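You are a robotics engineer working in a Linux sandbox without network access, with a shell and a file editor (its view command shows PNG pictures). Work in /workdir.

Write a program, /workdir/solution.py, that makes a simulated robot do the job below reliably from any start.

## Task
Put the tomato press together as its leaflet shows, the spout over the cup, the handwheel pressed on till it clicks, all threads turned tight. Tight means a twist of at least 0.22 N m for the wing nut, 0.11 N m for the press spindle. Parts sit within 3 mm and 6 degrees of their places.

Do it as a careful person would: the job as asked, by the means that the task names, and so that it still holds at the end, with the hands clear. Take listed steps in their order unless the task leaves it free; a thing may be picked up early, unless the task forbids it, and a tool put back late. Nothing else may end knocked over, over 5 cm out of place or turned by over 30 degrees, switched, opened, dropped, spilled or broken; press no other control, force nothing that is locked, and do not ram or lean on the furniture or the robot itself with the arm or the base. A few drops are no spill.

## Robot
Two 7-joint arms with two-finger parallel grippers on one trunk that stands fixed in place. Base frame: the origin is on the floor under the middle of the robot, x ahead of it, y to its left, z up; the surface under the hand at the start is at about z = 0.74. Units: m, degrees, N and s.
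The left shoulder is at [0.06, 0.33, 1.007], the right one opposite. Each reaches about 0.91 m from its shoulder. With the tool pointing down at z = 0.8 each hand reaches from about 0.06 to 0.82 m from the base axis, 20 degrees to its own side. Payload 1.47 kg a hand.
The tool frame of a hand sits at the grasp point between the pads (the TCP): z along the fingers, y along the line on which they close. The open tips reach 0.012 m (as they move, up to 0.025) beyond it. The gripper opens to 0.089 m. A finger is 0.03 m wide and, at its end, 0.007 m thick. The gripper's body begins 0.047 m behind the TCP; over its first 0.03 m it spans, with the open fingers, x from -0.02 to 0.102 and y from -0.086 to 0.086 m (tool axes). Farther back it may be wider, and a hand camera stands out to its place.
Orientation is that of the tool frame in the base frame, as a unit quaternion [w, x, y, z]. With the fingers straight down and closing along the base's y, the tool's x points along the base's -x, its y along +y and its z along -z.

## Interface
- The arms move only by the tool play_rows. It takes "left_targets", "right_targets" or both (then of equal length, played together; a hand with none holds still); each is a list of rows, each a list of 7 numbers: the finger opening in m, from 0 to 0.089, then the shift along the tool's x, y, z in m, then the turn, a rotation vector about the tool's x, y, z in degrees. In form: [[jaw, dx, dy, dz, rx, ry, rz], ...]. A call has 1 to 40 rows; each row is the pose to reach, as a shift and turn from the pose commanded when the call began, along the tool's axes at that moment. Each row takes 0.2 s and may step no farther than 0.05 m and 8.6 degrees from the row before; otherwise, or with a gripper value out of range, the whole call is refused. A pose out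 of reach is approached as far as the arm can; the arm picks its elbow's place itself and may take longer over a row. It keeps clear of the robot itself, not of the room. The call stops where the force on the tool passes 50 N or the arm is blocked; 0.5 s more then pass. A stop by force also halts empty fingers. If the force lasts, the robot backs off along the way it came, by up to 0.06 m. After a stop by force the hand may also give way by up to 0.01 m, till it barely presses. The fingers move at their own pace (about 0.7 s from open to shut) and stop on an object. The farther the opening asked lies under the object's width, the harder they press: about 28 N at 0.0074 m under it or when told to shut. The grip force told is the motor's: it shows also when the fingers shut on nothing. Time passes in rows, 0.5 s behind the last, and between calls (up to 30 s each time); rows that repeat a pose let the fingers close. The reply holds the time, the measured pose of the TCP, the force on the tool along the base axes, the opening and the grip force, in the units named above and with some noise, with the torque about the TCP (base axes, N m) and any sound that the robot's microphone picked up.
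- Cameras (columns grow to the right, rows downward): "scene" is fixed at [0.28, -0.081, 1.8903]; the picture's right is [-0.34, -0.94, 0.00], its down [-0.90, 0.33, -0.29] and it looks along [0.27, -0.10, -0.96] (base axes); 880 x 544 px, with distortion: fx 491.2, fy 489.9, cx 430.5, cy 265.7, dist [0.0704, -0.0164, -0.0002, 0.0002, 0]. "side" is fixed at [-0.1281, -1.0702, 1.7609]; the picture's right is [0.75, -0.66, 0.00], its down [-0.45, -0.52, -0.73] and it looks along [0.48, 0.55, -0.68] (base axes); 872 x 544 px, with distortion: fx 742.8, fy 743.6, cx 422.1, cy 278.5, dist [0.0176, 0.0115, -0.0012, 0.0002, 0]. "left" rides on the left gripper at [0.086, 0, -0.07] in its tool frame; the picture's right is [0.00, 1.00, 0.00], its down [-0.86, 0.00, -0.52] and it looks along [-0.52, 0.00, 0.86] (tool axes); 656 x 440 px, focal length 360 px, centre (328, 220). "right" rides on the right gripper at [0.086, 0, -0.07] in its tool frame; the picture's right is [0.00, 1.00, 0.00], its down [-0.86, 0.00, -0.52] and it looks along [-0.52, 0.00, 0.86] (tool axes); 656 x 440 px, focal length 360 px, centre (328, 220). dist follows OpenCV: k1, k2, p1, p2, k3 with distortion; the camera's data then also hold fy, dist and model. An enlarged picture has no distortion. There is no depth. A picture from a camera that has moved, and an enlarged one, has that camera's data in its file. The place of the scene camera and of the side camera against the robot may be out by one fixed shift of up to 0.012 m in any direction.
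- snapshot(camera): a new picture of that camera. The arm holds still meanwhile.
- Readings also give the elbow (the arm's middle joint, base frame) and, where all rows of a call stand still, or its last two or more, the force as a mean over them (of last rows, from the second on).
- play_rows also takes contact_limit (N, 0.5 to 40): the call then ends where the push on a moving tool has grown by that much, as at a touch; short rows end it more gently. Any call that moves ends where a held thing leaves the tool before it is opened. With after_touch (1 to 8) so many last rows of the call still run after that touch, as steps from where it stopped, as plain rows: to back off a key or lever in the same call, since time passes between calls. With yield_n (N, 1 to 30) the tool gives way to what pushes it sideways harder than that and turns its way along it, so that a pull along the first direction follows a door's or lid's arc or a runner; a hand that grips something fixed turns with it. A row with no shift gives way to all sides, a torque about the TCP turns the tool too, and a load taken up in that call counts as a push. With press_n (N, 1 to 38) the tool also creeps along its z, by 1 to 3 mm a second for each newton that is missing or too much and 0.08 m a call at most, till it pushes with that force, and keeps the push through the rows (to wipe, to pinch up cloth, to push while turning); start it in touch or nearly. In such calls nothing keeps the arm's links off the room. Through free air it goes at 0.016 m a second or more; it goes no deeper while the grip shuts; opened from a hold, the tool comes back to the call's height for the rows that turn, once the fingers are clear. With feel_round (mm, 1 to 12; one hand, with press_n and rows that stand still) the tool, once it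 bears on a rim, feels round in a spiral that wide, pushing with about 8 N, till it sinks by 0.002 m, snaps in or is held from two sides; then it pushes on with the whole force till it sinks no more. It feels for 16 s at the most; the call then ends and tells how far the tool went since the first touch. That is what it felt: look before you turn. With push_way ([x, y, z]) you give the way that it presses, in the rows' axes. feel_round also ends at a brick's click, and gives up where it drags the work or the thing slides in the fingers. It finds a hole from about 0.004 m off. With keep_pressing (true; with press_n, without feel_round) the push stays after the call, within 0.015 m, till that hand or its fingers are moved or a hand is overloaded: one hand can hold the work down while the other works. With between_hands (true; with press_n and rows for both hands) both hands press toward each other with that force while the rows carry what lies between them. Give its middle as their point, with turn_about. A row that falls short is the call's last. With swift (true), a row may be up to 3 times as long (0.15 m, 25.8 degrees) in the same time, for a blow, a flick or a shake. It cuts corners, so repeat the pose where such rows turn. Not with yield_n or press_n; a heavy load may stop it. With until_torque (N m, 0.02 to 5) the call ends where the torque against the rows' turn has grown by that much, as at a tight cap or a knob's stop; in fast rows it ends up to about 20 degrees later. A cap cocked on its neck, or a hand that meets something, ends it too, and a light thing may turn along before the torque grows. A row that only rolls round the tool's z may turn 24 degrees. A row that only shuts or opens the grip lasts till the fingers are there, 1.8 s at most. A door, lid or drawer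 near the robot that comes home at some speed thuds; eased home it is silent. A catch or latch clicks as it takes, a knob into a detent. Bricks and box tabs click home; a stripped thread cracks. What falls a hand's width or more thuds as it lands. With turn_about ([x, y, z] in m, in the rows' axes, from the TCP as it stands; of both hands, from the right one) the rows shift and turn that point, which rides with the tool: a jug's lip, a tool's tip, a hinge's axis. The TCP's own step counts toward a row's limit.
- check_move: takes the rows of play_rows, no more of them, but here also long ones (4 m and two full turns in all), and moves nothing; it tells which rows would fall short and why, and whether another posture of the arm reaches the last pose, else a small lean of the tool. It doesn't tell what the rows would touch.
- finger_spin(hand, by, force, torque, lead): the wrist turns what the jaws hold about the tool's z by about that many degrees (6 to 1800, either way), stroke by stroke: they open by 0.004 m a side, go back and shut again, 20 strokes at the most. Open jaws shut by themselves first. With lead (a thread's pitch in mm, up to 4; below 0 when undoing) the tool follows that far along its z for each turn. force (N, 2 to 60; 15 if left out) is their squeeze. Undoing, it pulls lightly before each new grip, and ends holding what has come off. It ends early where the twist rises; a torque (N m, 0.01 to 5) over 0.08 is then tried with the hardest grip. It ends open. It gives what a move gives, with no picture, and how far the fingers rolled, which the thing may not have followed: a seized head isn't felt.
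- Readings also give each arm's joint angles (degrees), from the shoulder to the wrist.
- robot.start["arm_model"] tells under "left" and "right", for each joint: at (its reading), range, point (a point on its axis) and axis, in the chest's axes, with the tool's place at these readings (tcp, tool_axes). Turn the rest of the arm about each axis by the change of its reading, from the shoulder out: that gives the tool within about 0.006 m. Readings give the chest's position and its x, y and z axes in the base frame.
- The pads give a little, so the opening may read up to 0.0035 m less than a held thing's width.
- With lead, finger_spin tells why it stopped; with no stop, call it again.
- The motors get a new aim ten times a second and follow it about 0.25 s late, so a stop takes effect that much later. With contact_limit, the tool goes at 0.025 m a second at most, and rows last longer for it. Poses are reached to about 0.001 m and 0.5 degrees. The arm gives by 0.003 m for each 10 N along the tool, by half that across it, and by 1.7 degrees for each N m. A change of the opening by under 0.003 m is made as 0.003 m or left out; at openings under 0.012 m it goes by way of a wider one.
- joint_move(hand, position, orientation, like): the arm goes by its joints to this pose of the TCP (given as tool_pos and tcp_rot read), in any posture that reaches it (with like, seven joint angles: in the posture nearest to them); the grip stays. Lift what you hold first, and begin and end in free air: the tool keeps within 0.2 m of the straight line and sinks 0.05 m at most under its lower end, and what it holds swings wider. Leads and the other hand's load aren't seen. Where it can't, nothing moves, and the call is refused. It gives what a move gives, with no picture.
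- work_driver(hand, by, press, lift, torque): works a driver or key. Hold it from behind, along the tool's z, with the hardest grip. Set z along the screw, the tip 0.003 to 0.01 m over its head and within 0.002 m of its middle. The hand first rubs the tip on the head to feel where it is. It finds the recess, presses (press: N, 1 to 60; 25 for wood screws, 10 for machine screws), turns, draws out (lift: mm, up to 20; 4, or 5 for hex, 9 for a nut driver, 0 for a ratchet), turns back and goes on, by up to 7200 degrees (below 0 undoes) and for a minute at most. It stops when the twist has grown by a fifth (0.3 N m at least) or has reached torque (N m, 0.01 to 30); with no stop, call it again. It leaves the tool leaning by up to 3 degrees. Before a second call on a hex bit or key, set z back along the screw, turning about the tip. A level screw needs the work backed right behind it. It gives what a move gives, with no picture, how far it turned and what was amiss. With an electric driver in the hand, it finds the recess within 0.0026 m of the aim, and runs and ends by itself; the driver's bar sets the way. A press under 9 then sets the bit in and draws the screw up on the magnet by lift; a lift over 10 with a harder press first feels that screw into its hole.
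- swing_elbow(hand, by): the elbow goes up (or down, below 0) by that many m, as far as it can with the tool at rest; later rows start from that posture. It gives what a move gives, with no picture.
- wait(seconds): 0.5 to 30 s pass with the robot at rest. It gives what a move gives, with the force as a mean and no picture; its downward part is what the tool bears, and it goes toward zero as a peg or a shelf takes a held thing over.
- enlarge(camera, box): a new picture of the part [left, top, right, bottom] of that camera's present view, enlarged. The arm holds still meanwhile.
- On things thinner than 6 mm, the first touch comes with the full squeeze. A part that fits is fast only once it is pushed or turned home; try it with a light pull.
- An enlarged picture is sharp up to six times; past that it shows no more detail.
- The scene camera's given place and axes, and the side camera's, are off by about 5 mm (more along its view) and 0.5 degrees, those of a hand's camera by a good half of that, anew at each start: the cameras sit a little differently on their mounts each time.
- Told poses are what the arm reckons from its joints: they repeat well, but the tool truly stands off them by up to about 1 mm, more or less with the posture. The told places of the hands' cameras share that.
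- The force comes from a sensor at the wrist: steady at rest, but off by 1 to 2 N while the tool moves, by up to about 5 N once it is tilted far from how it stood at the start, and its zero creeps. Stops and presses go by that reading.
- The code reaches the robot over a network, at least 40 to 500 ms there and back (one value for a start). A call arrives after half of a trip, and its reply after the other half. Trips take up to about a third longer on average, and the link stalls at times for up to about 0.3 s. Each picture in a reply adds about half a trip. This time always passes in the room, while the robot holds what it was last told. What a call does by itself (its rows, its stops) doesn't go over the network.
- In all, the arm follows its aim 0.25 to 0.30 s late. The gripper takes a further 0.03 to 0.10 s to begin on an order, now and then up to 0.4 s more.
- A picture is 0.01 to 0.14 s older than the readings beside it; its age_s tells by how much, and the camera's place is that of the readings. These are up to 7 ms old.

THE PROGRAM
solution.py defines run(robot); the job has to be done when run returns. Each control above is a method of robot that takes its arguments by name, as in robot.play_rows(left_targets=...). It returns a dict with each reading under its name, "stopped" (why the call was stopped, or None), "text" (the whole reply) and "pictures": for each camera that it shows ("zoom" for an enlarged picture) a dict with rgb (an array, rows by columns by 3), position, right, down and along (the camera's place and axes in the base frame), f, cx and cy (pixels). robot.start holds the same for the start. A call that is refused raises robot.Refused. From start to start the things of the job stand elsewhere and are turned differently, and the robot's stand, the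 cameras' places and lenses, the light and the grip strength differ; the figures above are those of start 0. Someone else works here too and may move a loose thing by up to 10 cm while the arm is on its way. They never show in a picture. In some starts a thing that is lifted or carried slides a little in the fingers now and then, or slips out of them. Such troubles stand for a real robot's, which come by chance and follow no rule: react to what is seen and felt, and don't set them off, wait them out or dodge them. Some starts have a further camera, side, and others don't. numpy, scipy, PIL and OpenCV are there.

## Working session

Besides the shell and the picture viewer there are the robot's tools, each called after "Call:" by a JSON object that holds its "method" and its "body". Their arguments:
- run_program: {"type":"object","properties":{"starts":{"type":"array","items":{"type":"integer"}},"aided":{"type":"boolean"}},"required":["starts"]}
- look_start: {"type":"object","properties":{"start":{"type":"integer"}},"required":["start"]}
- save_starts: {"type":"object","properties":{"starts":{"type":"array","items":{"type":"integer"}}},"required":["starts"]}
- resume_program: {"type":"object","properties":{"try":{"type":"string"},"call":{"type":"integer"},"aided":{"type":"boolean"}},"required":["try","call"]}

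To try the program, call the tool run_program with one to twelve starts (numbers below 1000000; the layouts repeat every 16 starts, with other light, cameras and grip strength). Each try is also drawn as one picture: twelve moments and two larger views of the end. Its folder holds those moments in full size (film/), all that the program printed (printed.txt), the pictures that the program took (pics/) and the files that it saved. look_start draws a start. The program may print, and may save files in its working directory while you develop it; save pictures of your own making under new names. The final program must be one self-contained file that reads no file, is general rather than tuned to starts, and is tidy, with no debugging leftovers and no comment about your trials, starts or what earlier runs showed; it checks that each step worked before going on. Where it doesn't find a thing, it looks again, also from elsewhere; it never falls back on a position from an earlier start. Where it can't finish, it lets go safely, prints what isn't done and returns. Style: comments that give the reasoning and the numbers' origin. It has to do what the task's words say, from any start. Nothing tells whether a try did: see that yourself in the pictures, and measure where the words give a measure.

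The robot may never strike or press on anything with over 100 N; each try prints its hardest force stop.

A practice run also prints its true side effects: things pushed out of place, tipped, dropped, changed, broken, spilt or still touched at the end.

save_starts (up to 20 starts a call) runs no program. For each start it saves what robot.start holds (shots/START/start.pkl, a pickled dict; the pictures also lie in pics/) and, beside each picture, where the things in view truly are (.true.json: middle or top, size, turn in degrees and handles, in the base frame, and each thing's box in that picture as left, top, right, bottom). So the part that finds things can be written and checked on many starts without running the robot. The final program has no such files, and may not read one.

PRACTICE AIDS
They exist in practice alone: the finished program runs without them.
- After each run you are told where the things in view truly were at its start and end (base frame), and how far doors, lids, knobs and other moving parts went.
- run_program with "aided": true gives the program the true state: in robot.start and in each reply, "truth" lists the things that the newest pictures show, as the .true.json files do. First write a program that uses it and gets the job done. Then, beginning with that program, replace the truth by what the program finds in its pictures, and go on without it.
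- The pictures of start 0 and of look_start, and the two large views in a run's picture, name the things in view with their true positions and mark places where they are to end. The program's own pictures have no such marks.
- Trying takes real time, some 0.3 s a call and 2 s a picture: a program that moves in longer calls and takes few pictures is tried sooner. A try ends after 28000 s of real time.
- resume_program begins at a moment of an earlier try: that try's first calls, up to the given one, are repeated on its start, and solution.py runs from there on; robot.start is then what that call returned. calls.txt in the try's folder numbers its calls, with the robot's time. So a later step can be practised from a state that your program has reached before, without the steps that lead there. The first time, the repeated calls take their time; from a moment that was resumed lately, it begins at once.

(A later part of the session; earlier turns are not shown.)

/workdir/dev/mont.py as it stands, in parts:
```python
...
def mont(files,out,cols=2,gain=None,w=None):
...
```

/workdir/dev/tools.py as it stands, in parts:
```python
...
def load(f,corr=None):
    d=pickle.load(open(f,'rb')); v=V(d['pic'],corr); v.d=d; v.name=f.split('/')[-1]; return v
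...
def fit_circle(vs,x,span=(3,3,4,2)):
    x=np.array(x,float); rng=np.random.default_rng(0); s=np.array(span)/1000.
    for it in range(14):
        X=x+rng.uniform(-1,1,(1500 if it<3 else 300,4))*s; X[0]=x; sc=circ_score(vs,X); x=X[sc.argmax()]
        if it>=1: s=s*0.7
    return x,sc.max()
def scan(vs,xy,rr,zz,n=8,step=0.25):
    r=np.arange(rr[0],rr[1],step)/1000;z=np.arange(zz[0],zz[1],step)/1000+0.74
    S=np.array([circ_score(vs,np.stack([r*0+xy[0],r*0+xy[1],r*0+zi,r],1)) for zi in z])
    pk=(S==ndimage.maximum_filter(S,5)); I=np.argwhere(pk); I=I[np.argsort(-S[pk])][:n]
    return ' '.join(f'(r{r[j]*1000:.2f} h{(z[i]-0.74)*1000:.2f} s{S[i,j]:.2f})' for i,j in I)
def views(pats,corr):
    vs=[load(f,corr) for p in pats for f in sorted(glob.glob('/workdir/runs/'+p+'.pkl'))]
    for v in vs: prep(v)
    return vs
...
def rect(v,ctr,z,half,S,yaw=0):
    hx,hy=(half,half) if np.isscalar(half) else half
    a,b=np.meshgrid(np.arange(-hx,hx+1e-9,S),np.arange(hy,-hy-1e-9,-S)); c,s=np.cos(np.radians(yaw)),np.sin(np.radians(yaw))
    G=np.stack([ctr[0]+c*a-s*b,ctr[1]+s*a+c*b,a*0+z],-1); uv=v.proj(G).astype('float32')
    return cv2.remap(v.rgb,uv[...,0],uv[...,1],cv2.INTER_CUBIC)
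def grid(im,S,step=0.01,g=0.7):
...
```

```bash
cd /workdir && cat dev/tools.py dev/mont.py dev/lg.sh && cat tab.txt | head -80
```

```text
import numpy as np, pickle, cv2, glob, json
from scipy.spatial.transform import Rotation as Rot
from scipy.optimize import least_squares
from scipy import ndimage
from PIL import Image
np.set_printoptions(precision=4, suppress=True, linewidth=200)
def quat_R(q): return Rot.from_quat([q[1],q[2],q[3],q[0]]).as_matrix()
def ortho(M):
    u,_,v=np.linalg.svd(M); return u@v
class V:
    def __init__(s,pic,corr=None):
        s.rgb=pic['rgb']; s.C0=np.array(pic['position'],float); s.A0=ortho(np.array([pic['right'],pic['down'],pic['along']],float).T)
        s.f=pic['f']; s.c=np.array([pic['cx'],pic['cy']],float); s.set(corr)
    def set(s,corr):
        if corr is None: corr=np.zeros(6)
        s.C=s.C0+s.A0@corr[:3]; s.A=s.A0@Rot.from_rotvec(corr[3:]).as_matrix()
    def proj(s,P):
        Q=(np.asarray(P)-s.C)@s.A; return Q[...,:2]/Q[...,2:]*s.f+s.c-0.5
    def ray(s,uv):
        d=(np.asarray(uv,float)+0.5-s.c)/s.f; d=np.concatenate([d,np.ones(d.shape[:-1]+(1,))],-1); return d@s.A.T
    def at_z(s,uv,z):
        d=s.ray(uv); return s.C+d*((z-s.C[2])/d[...,2:])
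def load(f,corr=None):
    d=pickle.load(open(f,'rb')); v=V(d['pic'],corr); v.d=d; v.name=f.split('/')[-1]; return v
def tri(views,uvs):
    M=np.zeros((3,3));b=np.zeros(3)
    for v,uv in zip(views,uvs):
        d=v.ray(uv); d/=np.linalg.norm(d); N=np.eye(3)-np.outer(d,d); M+=N; b+=N@v.C
    return np.linalg.solve(M,b)
def ba(views,verbose=True):
    sift=cv2.SIFT_create(contrastThreshold=0.015); K=[]
    for v in views:
        k,d=sift.detectAndCompute(cv2.cvtColor(v.rgb,cv2.COLOR_RGB2GRAY),None); K.append((np.array([p.pt for p in k])-0.25,d))
    pairs=[]
    for i in range(len(views)):
        for j in range(i):
            if K[i][1] is None or K[j][1] is None: continue
            if np.linalg.norm(views[i].C-views[j].C)<0.03: continue
            m=[a for a,b in cv2.BFMatcher().knnMatch(K[i][1],K[j][1],k=2) if a.distance<0.7*b.distance]
            if len(m)<5: continue
            pairs.append((i,j,K[i][0][[a.queryIdx for a in m]],K[j][0][[a.trainIdx for a in m]]))
    def res(x):
        for v in views: v.set(x[:6])
        o=[]
        for i,j,a,b in pairs:
            da=views[i].ray(a);db=views[j].ray(b);t=views[j].C-views[i].C
            na=np.cross(t,db)@views[i].A; nb=np.cross(t,da)@views[j].A
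            e=np.einsum('ij,ij->i',da,np.cross(t,db))
            o.append(e/np.sqrt((na[:,:2]**2).sum(1)/views[i].f**2+(nb[:,:2]**2).sum(1)/views[j].f**2))
        return np.concatenate(o)
    x=np.zeros(6)
    for sc in (3,1,0.5):
        r=least_squares(res,x,loss='cauchy',f_scale=sc,x_scale=1e-3); x=r.x
    e=res(x)
    if verbose: print(len(e),'inl',(abs(e)<1).sum(),'med',np.median(abs(e[abs(e)<3])),'corr mm',x[:3]*1000,'deg',np.degrees(x[3:]))
    return x
def prep(v,sig=0.8):
    im=np.log(cv2.GaussianBlur(v.rgb.astype('float32'),(0,0),sig)+8)
    v.gx=cv2.Sobel(im,cv2.CV_32F,1,0)/8; v.gy=cv2.Sobel(im,cv2.CV_32F,0,1)/8
def samp(im,uv):
    sh=uv.shape[:-1]; uv=uv.reshape(-1,2).astype('float32'); n=len(uv); pad=(-n)%1000
    uv=np.concatenate([uv,np.zeros((pad,2),'float32')]).reshape(-1,1000,2)
    o=cv2.remap(im,uv[...,0],uv[...,1],cv2.INTER_LINEAR); return o.reshape((-1,)+o.shape[2:])[:n].reshape(sh+o.shape[2:])
TH=np.linspace(0,2*np.pi,90,endpoint=False); U=np.stack([np.cos(TH),np.sin(TH),0*TH],1); TT=np.stack([-np.sin(TH),np.cos(TH),0*TH],1)
def circ_score(vs,X):
    X=np.atleast_2d(X); P=X[:,None,:3]+X[:,None,3:4]*U; tot=0
    for v in vs:
        uv=v.proj(P); t=v.proj(P+1e-4*TT)-uv; t/=np.linalg.norm(t,axis=-1,keepdims=True)
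        gx=samp(v.gx,uv);gy=samp(v.gy,uv)
        gn=np.linalg.norm(gx*t[...,1:]-gy*t[...,:1],axis=-1); gt=np.linalg.norm(gx*t[...,:1]+gy*t[...,1:],axis=-1)
        tot=tot+np.sqrt(np.maximum(gn-gt,0)).mean(1)
    return tot/len(vs)
def fit_circle(vs,x,span=(3,3,4,2)):
    x=np.array(x,float); rng=np.random.default_rng(0); s=np.array(span)/1000.
    for it in range(14):
        X=x+rng.uniform(-1,1,(1500 if it<3 else 300,4))*s; X[0]=x; sc=circ_score(vs,X); x=X[sc.argmax()]
        if it>=1: s=s*0.7
    return x,sc.max()
def scan(vs,xy,rr,zz,n=8,step=0.25):
    r=np.arange(rr[0],rr[1],step)/1000;z=np.arange(zz[0],zz[1],step)/1000+0.74
    S=np.array([circ_score(vs,np.stack([r*0+xy[0],r*0+xy[1],r*0+zi,r],1)) for zi in z])
    pk=(S==ndimage.maximum_filter(S,5)); I=np.argwhere(pk); I=I[np.argsort(-S[pk])][:n]
    return ' '.join(f'(r{r[j]*1000:.2f} h{(z[i]-0.74)*1000:.2f} s{S[i,j]:.2f})' for i,j in I)
def views(pats,corr):
    vs=[load(f,corr) for p in pats for f in sorted(glob.glob('/workdir/runs/'+p+'.pkl'))]
    for v in vs: prep(v)
    return vs
def seen(vs,P,m=20):
    o=[]
    for v in vs:
        uv=v.proj(P)
        if m<uv[0]<v.rgb.shape[1]-m and m<uv[1]<v.rgb.shape[0]-m: o.append(v)
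    return o
def rect(v,ctr,z,half,S,yaw=0):
    hx,hy=(half,half) if np.isscalar(half) else half
    a,b=np.meshgrid(np.arange(-hx,hx+1e-9,S),np.arange(hy,-hy-1e-9,-S)); c,s=np.cos(np.radians(yaw)),np.sin(np.radians(yaw))
    G=np.stack([ctr[0]+c*a-s*b,ctr[1]+s*a+c*b,a*0+z],-1); uv=v.proj(G).astype('float32')
    return cv2.remap(v.rgb,uv[...,0],uv[...,1],cv2.INTER_CUBIC)
def grid(im,S,step=0.01,g=0.7):
    im=(255*(im/255.)**g).astype('uint8'); H,W=im.shape[:2]; o=im.copy(); n=step/S
    for k in range(-40,41):
        col=(0,255,255) if k%5==0 else (0,120,255)
        x=int(round((W-1)/2+k*n)); y=int(round((H-1)/2+k*n))
        if 0<=x<W: o[:,x]=col
        if 0<=y<H: o[y]=col
    return cv2.addWeighted(im,0.65,o,0.35,0)
import sys
from PIL import Image, ImageDraw
import numpy as np
def mont(files,out,cols=2,gain=None,w=None):
    ims=[Image.open(f).convert('RGB') if isinstance(f,str) else Image.fromarray(f) for f in files]
    if w: ims=[i.resize((w,int(i.height*w/i.width)),Image.LANCZOS) for i in ims]
    W=max(i.width for i in ims);H=max(i.height for i in ims)
    M=Image.new('RGB',(W*cols,H*((len(ims)+cols-1)//cols)))
    for k,i in enumerate(ims):
        if gain: i=Image.fromarray((255*(np.array(i)/255.)**gain).astype('uint8'))
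        if isinstance(files[k],str): ImageDraw.Draw(i).text((2,2),files[k].split('/')[-1],fill=(0,255,255))
        M.paste(i,((k%cols)*W,(k//cols)*H))
    M.save(out)
if __name__=='__main__':
    a=sys.argv[1:]; cols=2; gain=None; w=None
    while a[0].startswith('-'):
        if a[0]=='-c': cols=int(a[1])
        if a[0]=='-g': gain=float(a[1])
        if a[0]=='-w': w=int(a[1])
        a=a[2:]
    mont(a,'/workdir/pics/m.png',cols,gain,w)
grep -v -E "^snap|^left_|^chest|^right_(el|joi|tcp)" $1 | sed -E 's/ pics=\[\]//; s/real=[0-9.]+ //; s/q=\[[^]]*\]//; s/rerr=\[[^]]*\]//; s/stop=None//; s/right t=[0-9.]+ n=[0-9]+//; s/(\.[0-9])[0-9]{3}([] ])/\1\2/3g' | tr -s ' ' | cut -c1-130
--- start 0 ['scene', 'right', 'left', 'side'] chest [0.0001, 0.0, 1.0069] [1.0, 0.0004, 0.0] L [0.4611, -0.0403, 0.9799] [0.0, 0.0, 1.0, 0.0] R [0.3471, -0.4138, 1.1058] scene [ 0.28   -0.081   1.8903] (544, 880, 3) 491.2 (440, 656, 3) 360.1
   crossbeam [0.731, -0.235, 0.748] [0.224, 0.032, 0.016] -86.0 0 [0.74, 0.756]
   drain tray [0.533, 0.236, 0.749] [0.112, 0.112, 0.018] 77.0 0 [0.74, 0.758]
   handwheel [0.759, -0.462, 0.754] [0.09, 0.09, 0.028] -101.0 0 [0.74, 0.768]
   juice cup [0.377, -0.172, 0.77] [0.056, 0.055, 0.06] -100.0 0 [0.74, 0.8]
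   juice pan [0.668, 0.023, 0.751] [0.216, 0.175, 0.022] -88.0 0 [0.74, 0.762]
   press basket [0.52, -0.435, 0.776] [0.103, 0.103, 0.072] -90.0 0 [0.74, 0.812]
   press spindle [0.512, -0.721, 0.753] [0.03, 0.03, 0.069] -140.0 80 [0.727, 0.779]
   pressing plate [0.637, -0.428, 0.781] [0.094, 0.094, 0.083] -88.0 0 [0.74, 0.823]
   seed sieve [0.334, -0.008, 0.75] [0.058, 0.057, 0.021] 148.0 0 [0.74, 0.761]
   spacer tube [0.561, -0.547, 0.814] [0.018, 0.017, 0.104] -90.0 0 [0.762, 0.866]
   spacer tube [0.618, -0.547, 0.814] [0.018, 0.017, 0.104] -90.0 0 [0.762, 0.866]
   thrust pad [0.423, -0.369, 0.749] [0.026, 0.026, 0.018] -40.0 0 [0.74, 0.758]
   washer [0.491, -0.601, 0.772] [0.025, 0.024, 0.002] -90.0 0 [0.771, 0.773]
   washer [0.491, -0.547, 0.772] [0.025, 0.024, 0.002] -90.0 0 [0.771, 0.773]
   wing nut [0.866, -0.474, 0.751] [0.042, 0.019, 0.022] 166.0 0 [0.74, 0.762]
   wing nut [0.901, -0.425, 0.751] [0.042, 0.019, 0.022] 175.0 0 [0.74, 0.762]
--- start 1 ['scene', 'right', 'left', 'side'] chest [0.0001, -0.0, 1.0071] [1.0, 0.0004, 0.0] L [0.3705, 0.1278, 1.0786] [0.001, 0.001, 1.0, 0.0] R [0.3978, -0.2367, 1.1106] scene [ 0.3707 -0.3202  1.8511] (544, 880, 3) 451.8 (440, 656, 3) 360.1
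   crossbeam [0.759, 0.005, 0.748] [0.224, 0.032, 0.016] 91.0 0 [0.74, 0.756]
   drain tray [0.709, 0.49, 0.749] [0.112, 0.112, 0.018] 25.0 0 [0.74, 0.758]
   handwheel [0.814, -0.199, 0.754] [0.09, 0.09, 0.028] -91.0 0 [0.74, 0.768]
   juice cup [0.408, 0.094, 0.77] [0.056, 0.055, 0.06] -50.0 0 [0.74, 0.8]
   juice pan [0.669, 0.264, 0.751] [0.216, 0.175, 0.022] -89.0 0 [0.74, 0.762]
   press basket [0.564, -0.186, 0.776] [0.103, 0.103, 0.072] 10.0 0 [0.74, 0.812]
   press spindle [0.583, -0.455, 0.753] [0.03, 0.03, 0.069] -79.0 80 [0.733, 0.774]
   pressing plate [0.697, -0.19, 0.781] [0.094, 0.094, 0.083] -80.0 0 [0.74, 0.823]
   seed sieve [0.513, 0.343, 0.75] [0.058, 0.057, 0.021] -124.0 0 [0.74, 0.761]
   spacer tube [0.662, -0.294, 0.814] [0.018, 0.017, 0.104] -93.0 0 [0.762, 0.866]
   spacer tube [0.719, -0.298, 0.814] [0.018, 0.017, 0.104] -93.0 0 [0.762, 0.866]
   thrust pad [0.712, -0.423, 0.749] [0.026, 0.026, 0.018] -118.0 0 [0.74, 0.758]
   washer [0.589, -0.345, 0.772] [0.025, 0.024, 0.002] -93.0 0 [0.771, 0.773]
   washer [0.592, -0.291, 0.772] [0.025, 0.024, 0.002] -93.0 0 [0.771, 0.773]
   wing nut [0.444, -0.26, 0.751] [0.042, 0.019, 0.022] 19.0 0 [0.74, 0.762]
   wing nut [0.912, -0.193, 0.751] [0.042, 0.019, 0.022] -151.0 0 [0.74, 0.762]
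--- start 2 ['scene', 'right', 'left', 'side'] chest [0.0, -0.0001, 1.007] [1.0, 0.0, 0.0] L [0.4628, -0.0121, 1.0323] [0.0, 0.0, 1.0, -0.001] R [0.2935, -0.4301, 1.0523] scene [0.1673 0.0648 2.2527] (544, 880, 3) 731.5 (440, 656, 3) 360.1
   crossbeam [0.744, -0.281, 0.748] [0.224, 0.032, 0.016] -94.0 0 [0.74, 0.756]
   drain tray [0.477, 0.261, 0.749] [0.112, 0.112, 0.018] 94.0 0 [0.74, 0.758]
   handwheel [0.905, -0.504, 0.754] [0.09, 0.09, 0.028] 138.0 0 [0.74, 0.768]
   juice cup [0.384, -0.234, 0.77] [0.056, 0.055, 0.06] -32.0 0 [0.74, 0.8]
   juice pan [0.609, 0.039, 0.751] [0.216, 0.175, 0.022] -86.0 0 [0.74, 0.762]
   press basket [0.526, -0.433, 0.776] [0.103, 0.103, 0.072] -90.0 0 [0.74, 0.812]
   press spindle [0.362, -0.334, 0.753] [0.03, 0.03, 0.069] 104.0 81 [0.73, 0.776]
   pressing plate [0.643, -0.436, 0.781] [0.094, 0.094, 0.083] -89.0 0 [0.74, 0.823]
   seed sieve [0.456, 0.059, 0.75] [0.058, 0.057, 0.021] -142.0 0 [0.74, 0.761]
   spacer tube [0.608, -0.558, 0.814] [0.018, 0.017, 0.104] -80.0 0 [0.762, 0.866]
   spacer tube [0.664, -0.549, 0.814] [0.018, 0.017, 0.104] -80.0 0 [0.762, 0.866]
   thrust pad [0.407, -0.506, 0.749] [0.026, 0.026, 0.018] 10.0 0 [0.74, 0.758]
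   washer [0.539, -0.57, 0.772] [0.025, 0.024, 0.002] -80.0 0 [0.771, 0.773]
   washer [0.548, -0.624, 0.772] [0.025, 0.024, 0.002] -80.0 0 [0.771, 0.773]
   wing nut [0.415, -0.597, 0.751] [0.042, 0.019, 0.022] 177.0 0 [0.74, 0.762]
   wing nut [0.769, -0.457, 0.751] [0.042, 0.019, 0.022] 72.0 0 [0.74, 0.762]
--- start 3 ['scene', 'right', 'left', 'side'] chest [-0.0, -0.0, 1.0069] [1.0, 0.0004, 0.0] L [0.4624, 0.02, 1.0399] [0.0, 0.0, 1.0, 0.0] R [0.2727, -0.6698, 1.0612] scene [ 0.3282 -0.2299  1.9838] (544, 880, 3) 694.9 (440, 656, 3) 360.1
   crossbeam [0.791, -0.067, 0.748] [0.224, 0.032, 0.016] -85.0 0 [0.74, 0.756]
   drain tray [0.651, 0.387, 0.749] [0.112, 0.112, 0.018] -57.0 0 [0.74, 0.758]
   handwheel [0.86, -0.435, 0.754] [0.09, 0.09, 0.028] 21.0 0 [0.74, 0.768]
   juice cup [0.449, -0.041, 0.77] [0.056, 0.055, 0.06] -151.0 0 [0.74, 0.8]
   juice pan [0.713, 0.177, 0.751] [0.216, 0.175, 0.022] -89.0 0 [0.74, 0.762]
   press basket [0.423, -0.273, 0.776] [0.103, 0.103, 0.072] -168.0 0 [0.74, 0.812]
   press spindle [0.786, -0.481, 0.753] [0.03, 0.03, 0.069] -160.0 80 [0.727, 0.779]
   pressing plate [0.778, -0.296, 0.781] [0.094, 0.094, 0.083] -88.0 0 [0.74, 0.823]
   seed sieve [0.472, 0.054, 0.75] [0.058, 0.057, 0.021] -93.0 0 [0.74, 0.761]
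   spacer tube [0.628, -0.406, 0.814] [0.018, 0.017, 0.104] -92.0 0 [0.762, 0.866]
   spacer tube [0.685, -0.407, 0.814] [0.018, 0.017, 0.104] -92.0 0 [0.762, 0.866]
   thrust pad [0.608, -0.351, 0.749] [0.026, 0.026, 0.018] 37.0 0 [0.74, 0.758]
   washer [0.556, -0.458, 0.772] [0.025, 0.024, 0.002] -92.0 0 [0.771, 0.773]
   washer [0.558, -0.404, 0.772] [0.025, 0.024, 0.002] -92.0 0 [0.771, 0.773]
   wing nut [0.653, -0.567, 0.751] [0.042, 0.019, 0.022] -116.0 0 [0.74, 0.762]
   wing nut [0.665, -0.292, 0.751] [0.042, 0.019, 0.022] 105.0 0 [0.74, 0.762]
--- start 4 ['scene', 'right', 'left', 'side'] chest [-0.0001, -0.0, 1.007] [1.0, 0.0004, 0.0] L [0.4629, 0.0131, 1.0847] [0.001, -0.001, 1.0, 0.001] R [0.3475, -0.4381, 1.0024] scene [0.2141 0.1535 1.8981] (544, 880, 3) 507.8 (440, 656, 3) 360.1
   crossbeam [0.731, -0.24, 0.748] [0.224, 0.032, 0.016] -102.0 0 [0.74, 0.756]
   drain tray [0.623, 0.253, 0.749] [0.112, 0.112, 0.018] -174.0 0 [0.74, 0.758]
   handwheel [0.899, -0.367, 0.754] [0.09, 0.09, 0.028] 125.0 0 [0.74, 0.768]
   juice cup [0.423, -0.065, 0.77] [0.056, 0.055, 0.06] 63.0 0 [0.74, 0.8]
   juice pan [0.648, 0.053, 0.751] [0.216, 0.175, 0.022] -81.0 0 [0.74, 0.762]
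   press basket [0.369, -0.254, 0.776] [0.103, 0.103, 0.072] -165.0 0 [0.74, 0.812]
   press spindle [0.36, -0.493, 0.753] [0.03, 0.03, 0.069] 149.0 81 [0.73, 0.776]
   pressing plate [0.669, -0.42, 0.781] [0.094, 0.094, 0.083] -93.0 0 [0.74, 0.823]
   seed sieve [0.363, 0.07, 0.75] [0.058, 0.057, 0.021] -51.0 0 [0.74, 0.761]
   spacer tube [0.606, -0.531, 0.814] [0.018, 0.017, 0.104] -91.0 0 [0.762, 0.866]
   spacer tube [0.663, -0.532, 0.814] [0.018, 0.017, 0.104] -91.0 0 [0.762, 0.866]
```

View /workdir/start0/pics/000_scene.png

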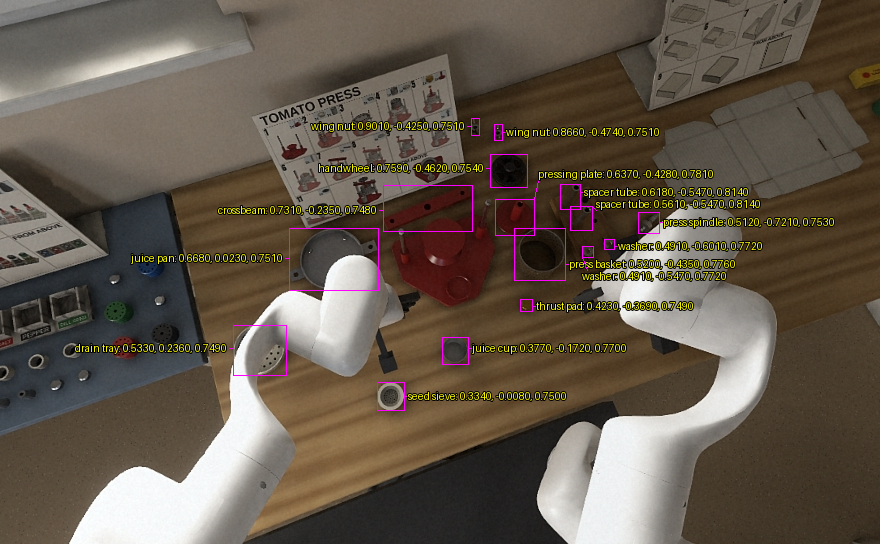

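```bash
cd /workdir && ls runs/008_start0 runs/005_start0 | head -150; python3 dev/mont.py -c 3 -w 656 -g 0.7 runs/008_start0/pan?_0.png runs/008_start0/tray0_0.png runs/008_start0/tray1_0.png runs/008_start0/cup0_0.png runs/008_start0/sieve0_0.png runs/008_start0/sieve3_0.png; cat dev/e6.py
```

```text
runs/005_start0:
basket0_0.pkl
basket0_0.png
basket1_0.pkl
basket1_0.png
basket2_0.pkl
basket2_0.png
calls.txt
film
film.png
fl0_0.pkl
fl0_0.png
fl0_1.pkl
fl0_1.png
fl0_2.pkl
fl0_2.png
fl30_0.pkl
fl30_0.png
fl30_1.pkl
fl30_1.png
fl30_2.pkl
fl30_2.png
fl60_0.pkl
fl60_0.png
fl60_1.pkl
fl60_1.png
fl60_2.pkl
fl60_2.png
fl89_0.pkl
fl89_0.png
fl89_1.pkl
fl89_1.png
fl89_2.pkl
fl89_2.png
fr0_0.pkl
fr0_0.png
fr0_1.pkl
fr0_1.png
fr0_2.pkl
fr0_2.png
fr30_0.pkl
fr30_0.png
fr30_1.pkl
fr30_1.png
fr30_2.pkl
fr30_2.png
fr60_0.pkl
fr60_0.png
fr60_1.pkl
fr60_1.png
fr60_2.pkl
fr60_2.png
fr89_0.pkl
fr89_0.png
fr89_1.pkl
fr89_1.png
fr89_2.pkl
fr89_2.png
leaf10_0.pkl
leaf10_0.png
leaf10_1.pkl
leaf10_1.png
leaf11_0.pkl
leaf11_0.png
leaf11_1.pkl
leaf11_1.png
leaf3_0.pkl
leaf3_0.png
leaf3_1.pkl
leaf3_1.png
leaf4_0.pkl
leaf4_0.png
leaf4_1.pkl
leaf4_1.png
leaf5_0.pkl
leaf5_0.png
leaf5_1.pkl
leaf5_1.png
leaf6_0.pkl
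leaf6_0.png
leaf6_1.pkl
leaf6_1.png
leaf7_0.pkl
leaf7_0.png
leaf7_1.pkl
leaf7_1.png
leaf8_0.pkl
leaf8_0.png
leaf8_1.pkl
leaf8_1.png
leaf9_0.pkl
leaf9_0.png
leaf9_1.pkl
leaf9_1.png
log.txt
nut0_0.pkl
nut0_0.png
nut1_0.pkl
nut1_0.png
nut2_0.pkl
nut2_0.png
nut3_0.pkl
nut3_0.png
pics
plate0_0.pkl
plate0_0.png
plate1_0.pkl
plate1_0.png
plate2_0.pkl
plate2_0.png
printed.txt
sidea.pkl
sidea.png
sideb.pkl
sideb.png
sidec.pkl
sidec.png
sided.pkl
sided.png
sidee.pkl
sidee.png
solution.py
washer0_0.pkl
washer0_0.png
washer1_0.pkl
washer1_0.png
washer2_0.pkl
washer2_0.png
wheel0_0.pkl
wheel0_0.png
wheel1_0.pkl
wheel1_0.png
wheel2_0.pkl
wheel2_0.png
wheel3_0.pkl
wheel3_0.png

runs/008_start0:
beam5.pkl
beam5.png
beam9.pkl
beam9.png
calls.txt
cup0_0.pkl
cup0_0.png
cup1_0.pkl
cup1_0.png
cup2_0.pkl
cup2_0.png
film
def tip(w): return 0.012+np.sqrt(.055**2-(w/2-.009)**2)-.04204
def run(robot):
    import sys,io
    sys.stdout=open('log.txt','w')
    L=Arm(robot,'left'); R=Arm(robot,'right')
    def truth(name,cam='right'):
        r=robot.snapshot(camera=cam); t=[t for t in r['truth'] if t['name']==name]; print('TRUTH',t[0]['centre'],t[0]['yaw'],t[0]['tilt'],t[0]['foot_top_z']) if t else print('TRUTH none'); return t[0] if t else None
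    def ft(): r=robot.wait(seconds=1); print('FT',r['right_mean force'],r['right_ft_torque'],r['right_gripper_force'],r['right_width'])
    def shot(a,target,dist,Rr,name,boxes=(None,),up=1.0):
        p=np.array(target)-Rr@(CAM_P+CAM_A*dist)
        if ik(a.side,p,Rr) is None: print('no ik',name,p); return
        a.move(p,Rr,hold=4)
        for i,b in enumerate(boxes): a.snap(f'{name}_{i}',b)
    Z2=[164,110,492,330]; Z3=[228,153,428,287]
    jmove(L,[0.25,0.50,1.12],Rz(180)@DOWN)
    jmove(R,[0.45,-0.2,1.05],Rz(180)@DOWN)
    for i,yaw in enumerate((180,120,60)): shot(R,[0.377,-0.172,0.78],0.22,Rz(yaw)@DOWN,f'cup{i}',(Z2,))
    for i,yaw in enumerate((60,130,200,270)): shot(R,[0.334,-0.008,0.755],0.2,Rz(yaw)@DOWN,f'sieve{i}',(Z3,))
    for i,(yaw,t) in enumerate(((240,20),(180,30),(110,30))): shot(R,[0.533,0.236,0.75],0.25,Rz(50)@Ry(-t)@Rz(yaw-50)@DOWN,f'tray{i}',(Z2,))
    R.move([0.5,0.05,1.0])
    for i,(yaw,t) in enumerate(((110,25),(160,30),(210,35),(270,25))): shot(R,[0.675,0.023,0.75],0.27,Rz(30)@Ry(-t)@Rz(yaw-30)@DOWN,f'pan{i}',([128,86,528,354],))
    R.move([0.5,0.05,1.0],Rz(180)@DOWN)
    def centre():
        t=truth('juice pan','side'); y=np.radians(t['yaw']+90); e=np.array([np.cos(y),np.sin(y)]); return np.array(t['centre'][:2])+0.0175*e,t['yaw']+90
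    def uv(a): return np.array([np.cos(np.radians(a)),np.sin(np.radians(a))])
    print('SPOUT')
    for z in (0.9,0.8):
        c,y=centre(); p=c-0.089*uv(y); R.move([*p,z],Rz(180+y)@DOWN,jaw=0.045,hold=2)
    ft(); R.move([*p,0.74+0.002+tip(0.028)],contact_limit=10); R.snap('sp0'); R.move(jaw=0.0,hold=3); ft(); R.snap('sp1')
    R.move(R.cp+[0,0,0.06],hold=3); ft(); truth('juice pan'); R.snap('sp2'); R.move(R.cp+[-0.1,0,0]); R.move(R.cp+[0.1,0,0]);  truth('juice pan'); robot.wait(seconds=20); truth('juice pan'); R.snap('sp3')
    R.move(R.cp+[0,0,-0.06],contact_limit=5); R.move(jaw=0.045,hold=3); R.move(R.cp+[0,0,0.06],hold=2); R.cp=R.p.copy()
    print('RIM')
    c,y=centre(); g=y+180+27; p=c+0.0685*uv(g); R.move([*p,0.80],Rz(g+90)@DOWN,jaw=0.012,hold=2)
    ft(); R.move([*p,0.74+0.0045+tip(0.01)],contact_limit=10); R.snap('rim0'); R.move(jaw=0.0,hold=3); ft()
    R.move(R.cp+[0,0,0.06],hold=3); ft(); truth('juice pan'); R.snap('rim1');robot.wait(seconds=20); truth('juice pan')
    R.move(R.cp+[0,0,-0.06],contact_limit=5); R.move(jaw=0.012,hold=3); R.move(R.cp+[0,0,0.25],hold=2); R.cp=R.p.copy()
    print('PRESS')
    R.move([0.56,-0.1,1.05],Rz(180)@DOWN,jaw=0.0); R.move([0.62,-0.235,1.0]); R.move([0.62,-0.235,0.85],hold=2)
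    for k in range(7): R.move(R.cp+[0,0,-0.002],hold=2)
    R.move([0.62,-0.235,1.05])
    print('BEAM')
    Rg=Rz(-86)@DOWN; e=uv(-86)
    R.move(R=Rz(227)@DOWN);R.move(R=Rg); R.move([0.72,-0.2345,0.98],jaw=0.045)
    for s in (-0.055,-0.095):
        c=np.array(truth('crossbeam','side')['centre'][:2]); R.move([*(c+e*s),0.9])
        c=np.array(truth('crossbeam','side')['centre'][:2])
        R.move([*(c+e*s),0.80],hold=2);ft(); r=R.move([*(c+e*s),0.74+0.002+tip(0.032)],contact_limit=10)
        if r['stopped']: R.move(R.cp+[0,0,0.05]); continue
        R.move(jaw=0.0,hold=3)
        R.move(R.cp+[0,0,0.03],hold=3); ft(); truth('crossbeam','side'); R.snap(f'beam{int(-s*100)}'); robot.wait(seconds=10); truth('crossbeam','side')
        R.move(R.cp+[0,0,-0.03],contact_limit=5); R.move(jaw=0.045,hold=3); R.move(R.cp+[0,0,0.03])
    sys.stdout.close(); sys.stdout=sys.__stdout__
```

View /workdir/pics/m.png

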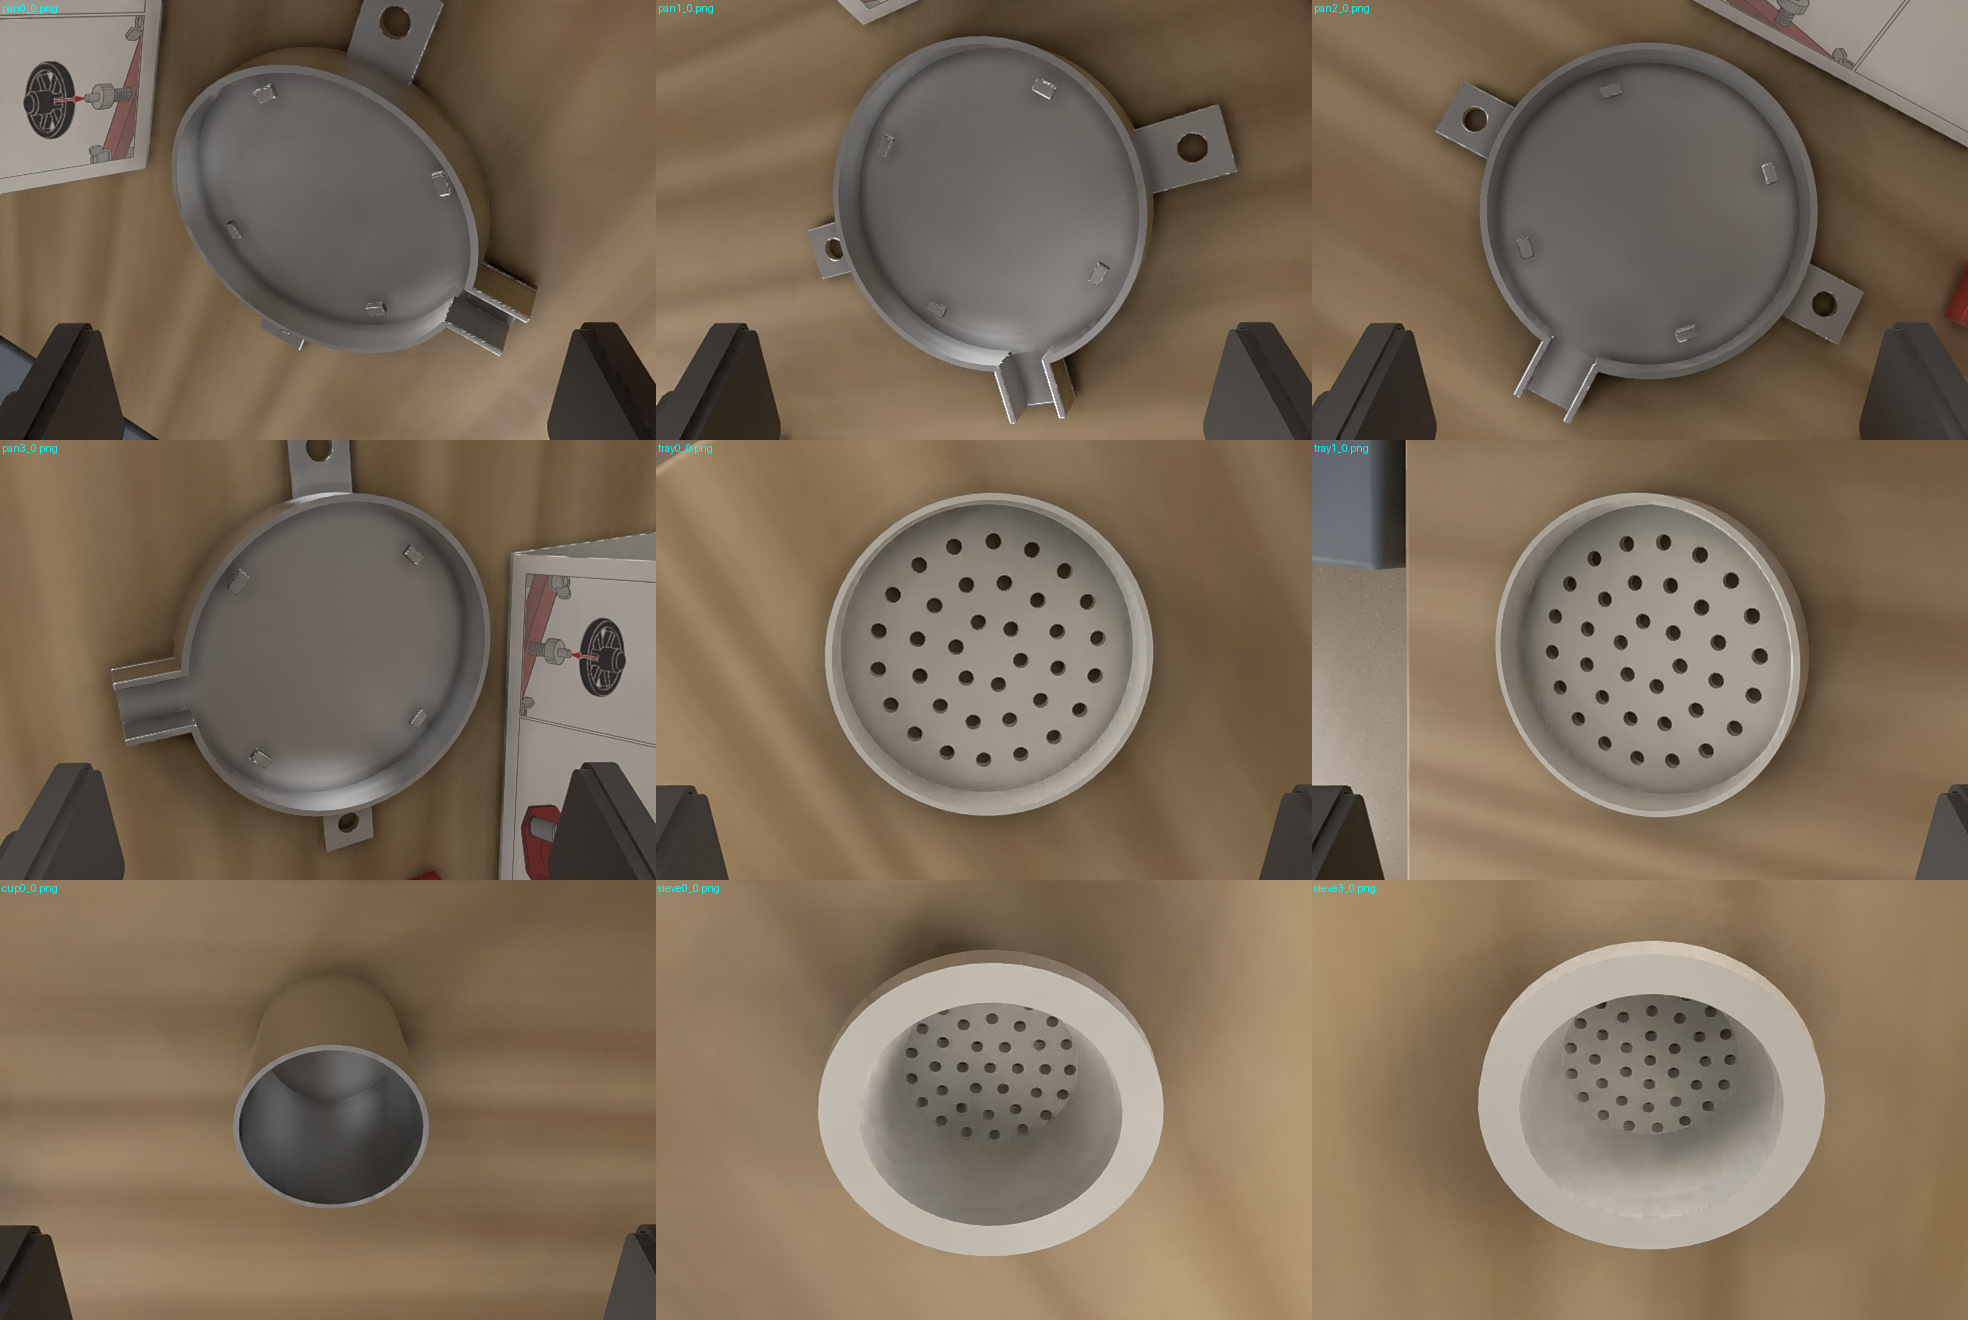

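```bash
cd /workdir && cat > dev/m1.py <<'E'
import sys; sys.path.insert(0,'/workdir/dev')
from tools import *
from mont import mont
corr=np.load('dev/corr0_right.npy')
for n,x0,rr,zz in (('cup',[0.376,-0.172,0.80,0.027],(20,32),(50,66)),('sieve',[0.333,-0.008,0.761,0.029],(12,32),(0,24)),('tray',[0.532,0.236,0.758,0.055],(45,60),(0,22)),('pan',[0.684,0.023,0.762,0.069],(60,76),(0,25))):
    vs=views([f'008_start0/{n}?_0'],corr); x,s=fit_circle(vs,x0,span=(5,5,3,2)); print(n,x,s); print(scan(vs,x[:2],rr,zz))
    if n=='pan':
        ims=[grid(rect(v,x[:2],z,(0.115,0.115),0.00025),0.00025) for v,z in ((vs[2],0.743),(vs[2],0.762),(vs[1],0.743),(vs[1],0.762))]
        mont(ims,'pics/m.png',2)
E
python3 dev/m1.py; grep -E "TRUTH|FT|SPOUT|RIM|stop=[^N]" runs/008_start0/log.txt | cut -c1-200 | head -30
```

```text
cup [ 0.3765 -0.1717  0.7996  0.0262] 0.7776350191544322
(r26.25 h59.50 s0.77) (r27.25 h58.00 s0.55) (r28.00 h59.50 s0.45) (r25.50 h54.25 s0.27) (r24.25 h51.75 s0.22) (r24.50 h55.50 s0.22) (r22.50 h51.75 s0.17) (r27.75 h51.00 s0.14)
sieve [ 0.3335 -0.0076  0.7607  0.029 ] 0.49158036454832155
(r29.00 h20.75 s0.48) (r22.00 h20.75 s0.41) (r30.25 h19.00 s0.30) (r29.00 h15.75 s0.26) (r21.25 h19.00 s0.23) (r27.75 h12.75 s0.21) (r13.50 h2.75 s0.20) (r20.25 h16.75 s0.20)
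tray [0.5325 0.236  0.7578 0.056 ] 0.640305888475842
(r56.00 h17.75 s0.64) (r53.75 h17.75 s0.38) (r52.50 h3.75 s0.31) (r53.25 h19.50 s0.31) (r56.00 h1.25 s0.27) (r53.75 h21.75 s0.27) (r52.00 h13.25 s0.27) (r52.00 h5.75 s0.27)
pan [0.6794 0.0227 0.762  0.0748] 0.5143650225163713
(r74.75 h22.00 s0.51) (r71.50 h22.25 s0.37) (r72.25 h2.50 s0.26) (r71.75 h4.25 s0.26) (r72.75 h0.75 s0.26) (r74.75 h0.50 s0.25) (r75.25 h3.50 s0.25) (r69.75 h11.75 s0.24)
SPOUT
TRUTH [0.668, 0.023, 0.751] -88.0 0 [0.74, 0.762]
TRUTH [0.668, 0.023, 0.751] -88.0 0 [0.74, 0.762]
FT [-0.07, -0.07, -0.11] [0.04, -0.03, 0.0] 0.1 0.0452
right t=64.2 real=1.56 n=1 p=[0.598  0.0214 0.7862] err=[ 1.4564  0.8953 19.4677] rerr=[ 0.1206 -0.3417 -0.0521] w=0.0395 F=[0.3 0.2 0.9] q=[ 22.2  46.3  15.   81.5 -13.5  53.7  38.7] stop=stopped in 
FT [-0.19, -0.29, -0.12] [0.05, -0.03, 0.01] 22.8 0.0
FT [-0.38, -0.23, -0.2] [0.02, -0.07, 0.0] 23.0 0.0
TRUTH [0.67, 0.026, 0.751] -89.0 0 [0.74, 0.762]
TRUTH [0.67, 0.026, 0.751] -89.0 0 [0.74, 0.762]
TRUTH [0.67, 0.026, 0.751] -89.0 0 [0.74, 0.762]
RIM
TRUTH [0.67, 0.023, 0.751] -87.0 0 [0.74, 0.762]
FT [-0.19, -0.42, 0.08] [0.08, -0.04, -0.01] 0.1 0.0118
right t=109.5 real=1.26 n=1 p=[ 0.6276 -0.0091  0.7871] err=[-0.5533  1.2341 17.7856] rerr=[-0.2403  0.271   0.155 ] w=0.0118 F=[-0.1 -0.5  0.7] q=[  6.9  53.4  34.   75.6 -31.1  60.7 -74.8] stop=stop
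FT [-0.05, -0.29, -0.07] [0.05, 0.0, 0.0] 23.2 0.0
FT [-0.17, -0.62, -0.13] [0.11, -0.01, 0.0] 22.4 0.0
TRUTH [0.67, 0.023, 0.751] -87.0 0 [0.74, 0.762]
TRUTH [0.67, 0.023, 0.751] -87.0 0 [0.74, 0.762]
TRUTH [0.731, -0.235, 0.748] -86.0 0 [0.74, 0.756]
TRUTH [0.731, -0.235, 0.748] -86.0 0 [0.74, 0.756]
FT [-0.14, -0.36, -0.06] [0.07, -0.02, 0.0] 0.1 0.0452
FT [-0.13, -0.22, -4.05] [0.25, 0.0, 0.0] 27.9 0.0319
TRUTH [0.731, -0.234, 0.778] -86.0 0 [0.769, 0.786]
TRUTH [0.731, -0.234, 0.778] -86.0 0 [0.769, 0.786]
TRUTH [0.731, -0.234, 0.748] -86.0 0 [0.74, 0.756]
TRUTH [0.731, -0.234, 0.748] -86.0 0 [0.74, 0.756]
FT [-0.29, -0.38, 0.07] [0.08, -0.04, 0.0] 0.0 0.0445
FT [-0.11, -0.43, -3.08] [0.2, 0.01, 0.01] 27.4 0.0319
TRUTH [0.731, -0.234, 0.764] -86.0 8 [0.74, 0.789]
TRUTH [0.731, -0.234, 0.764] -86.0 8 [0.74, 0.789]
```

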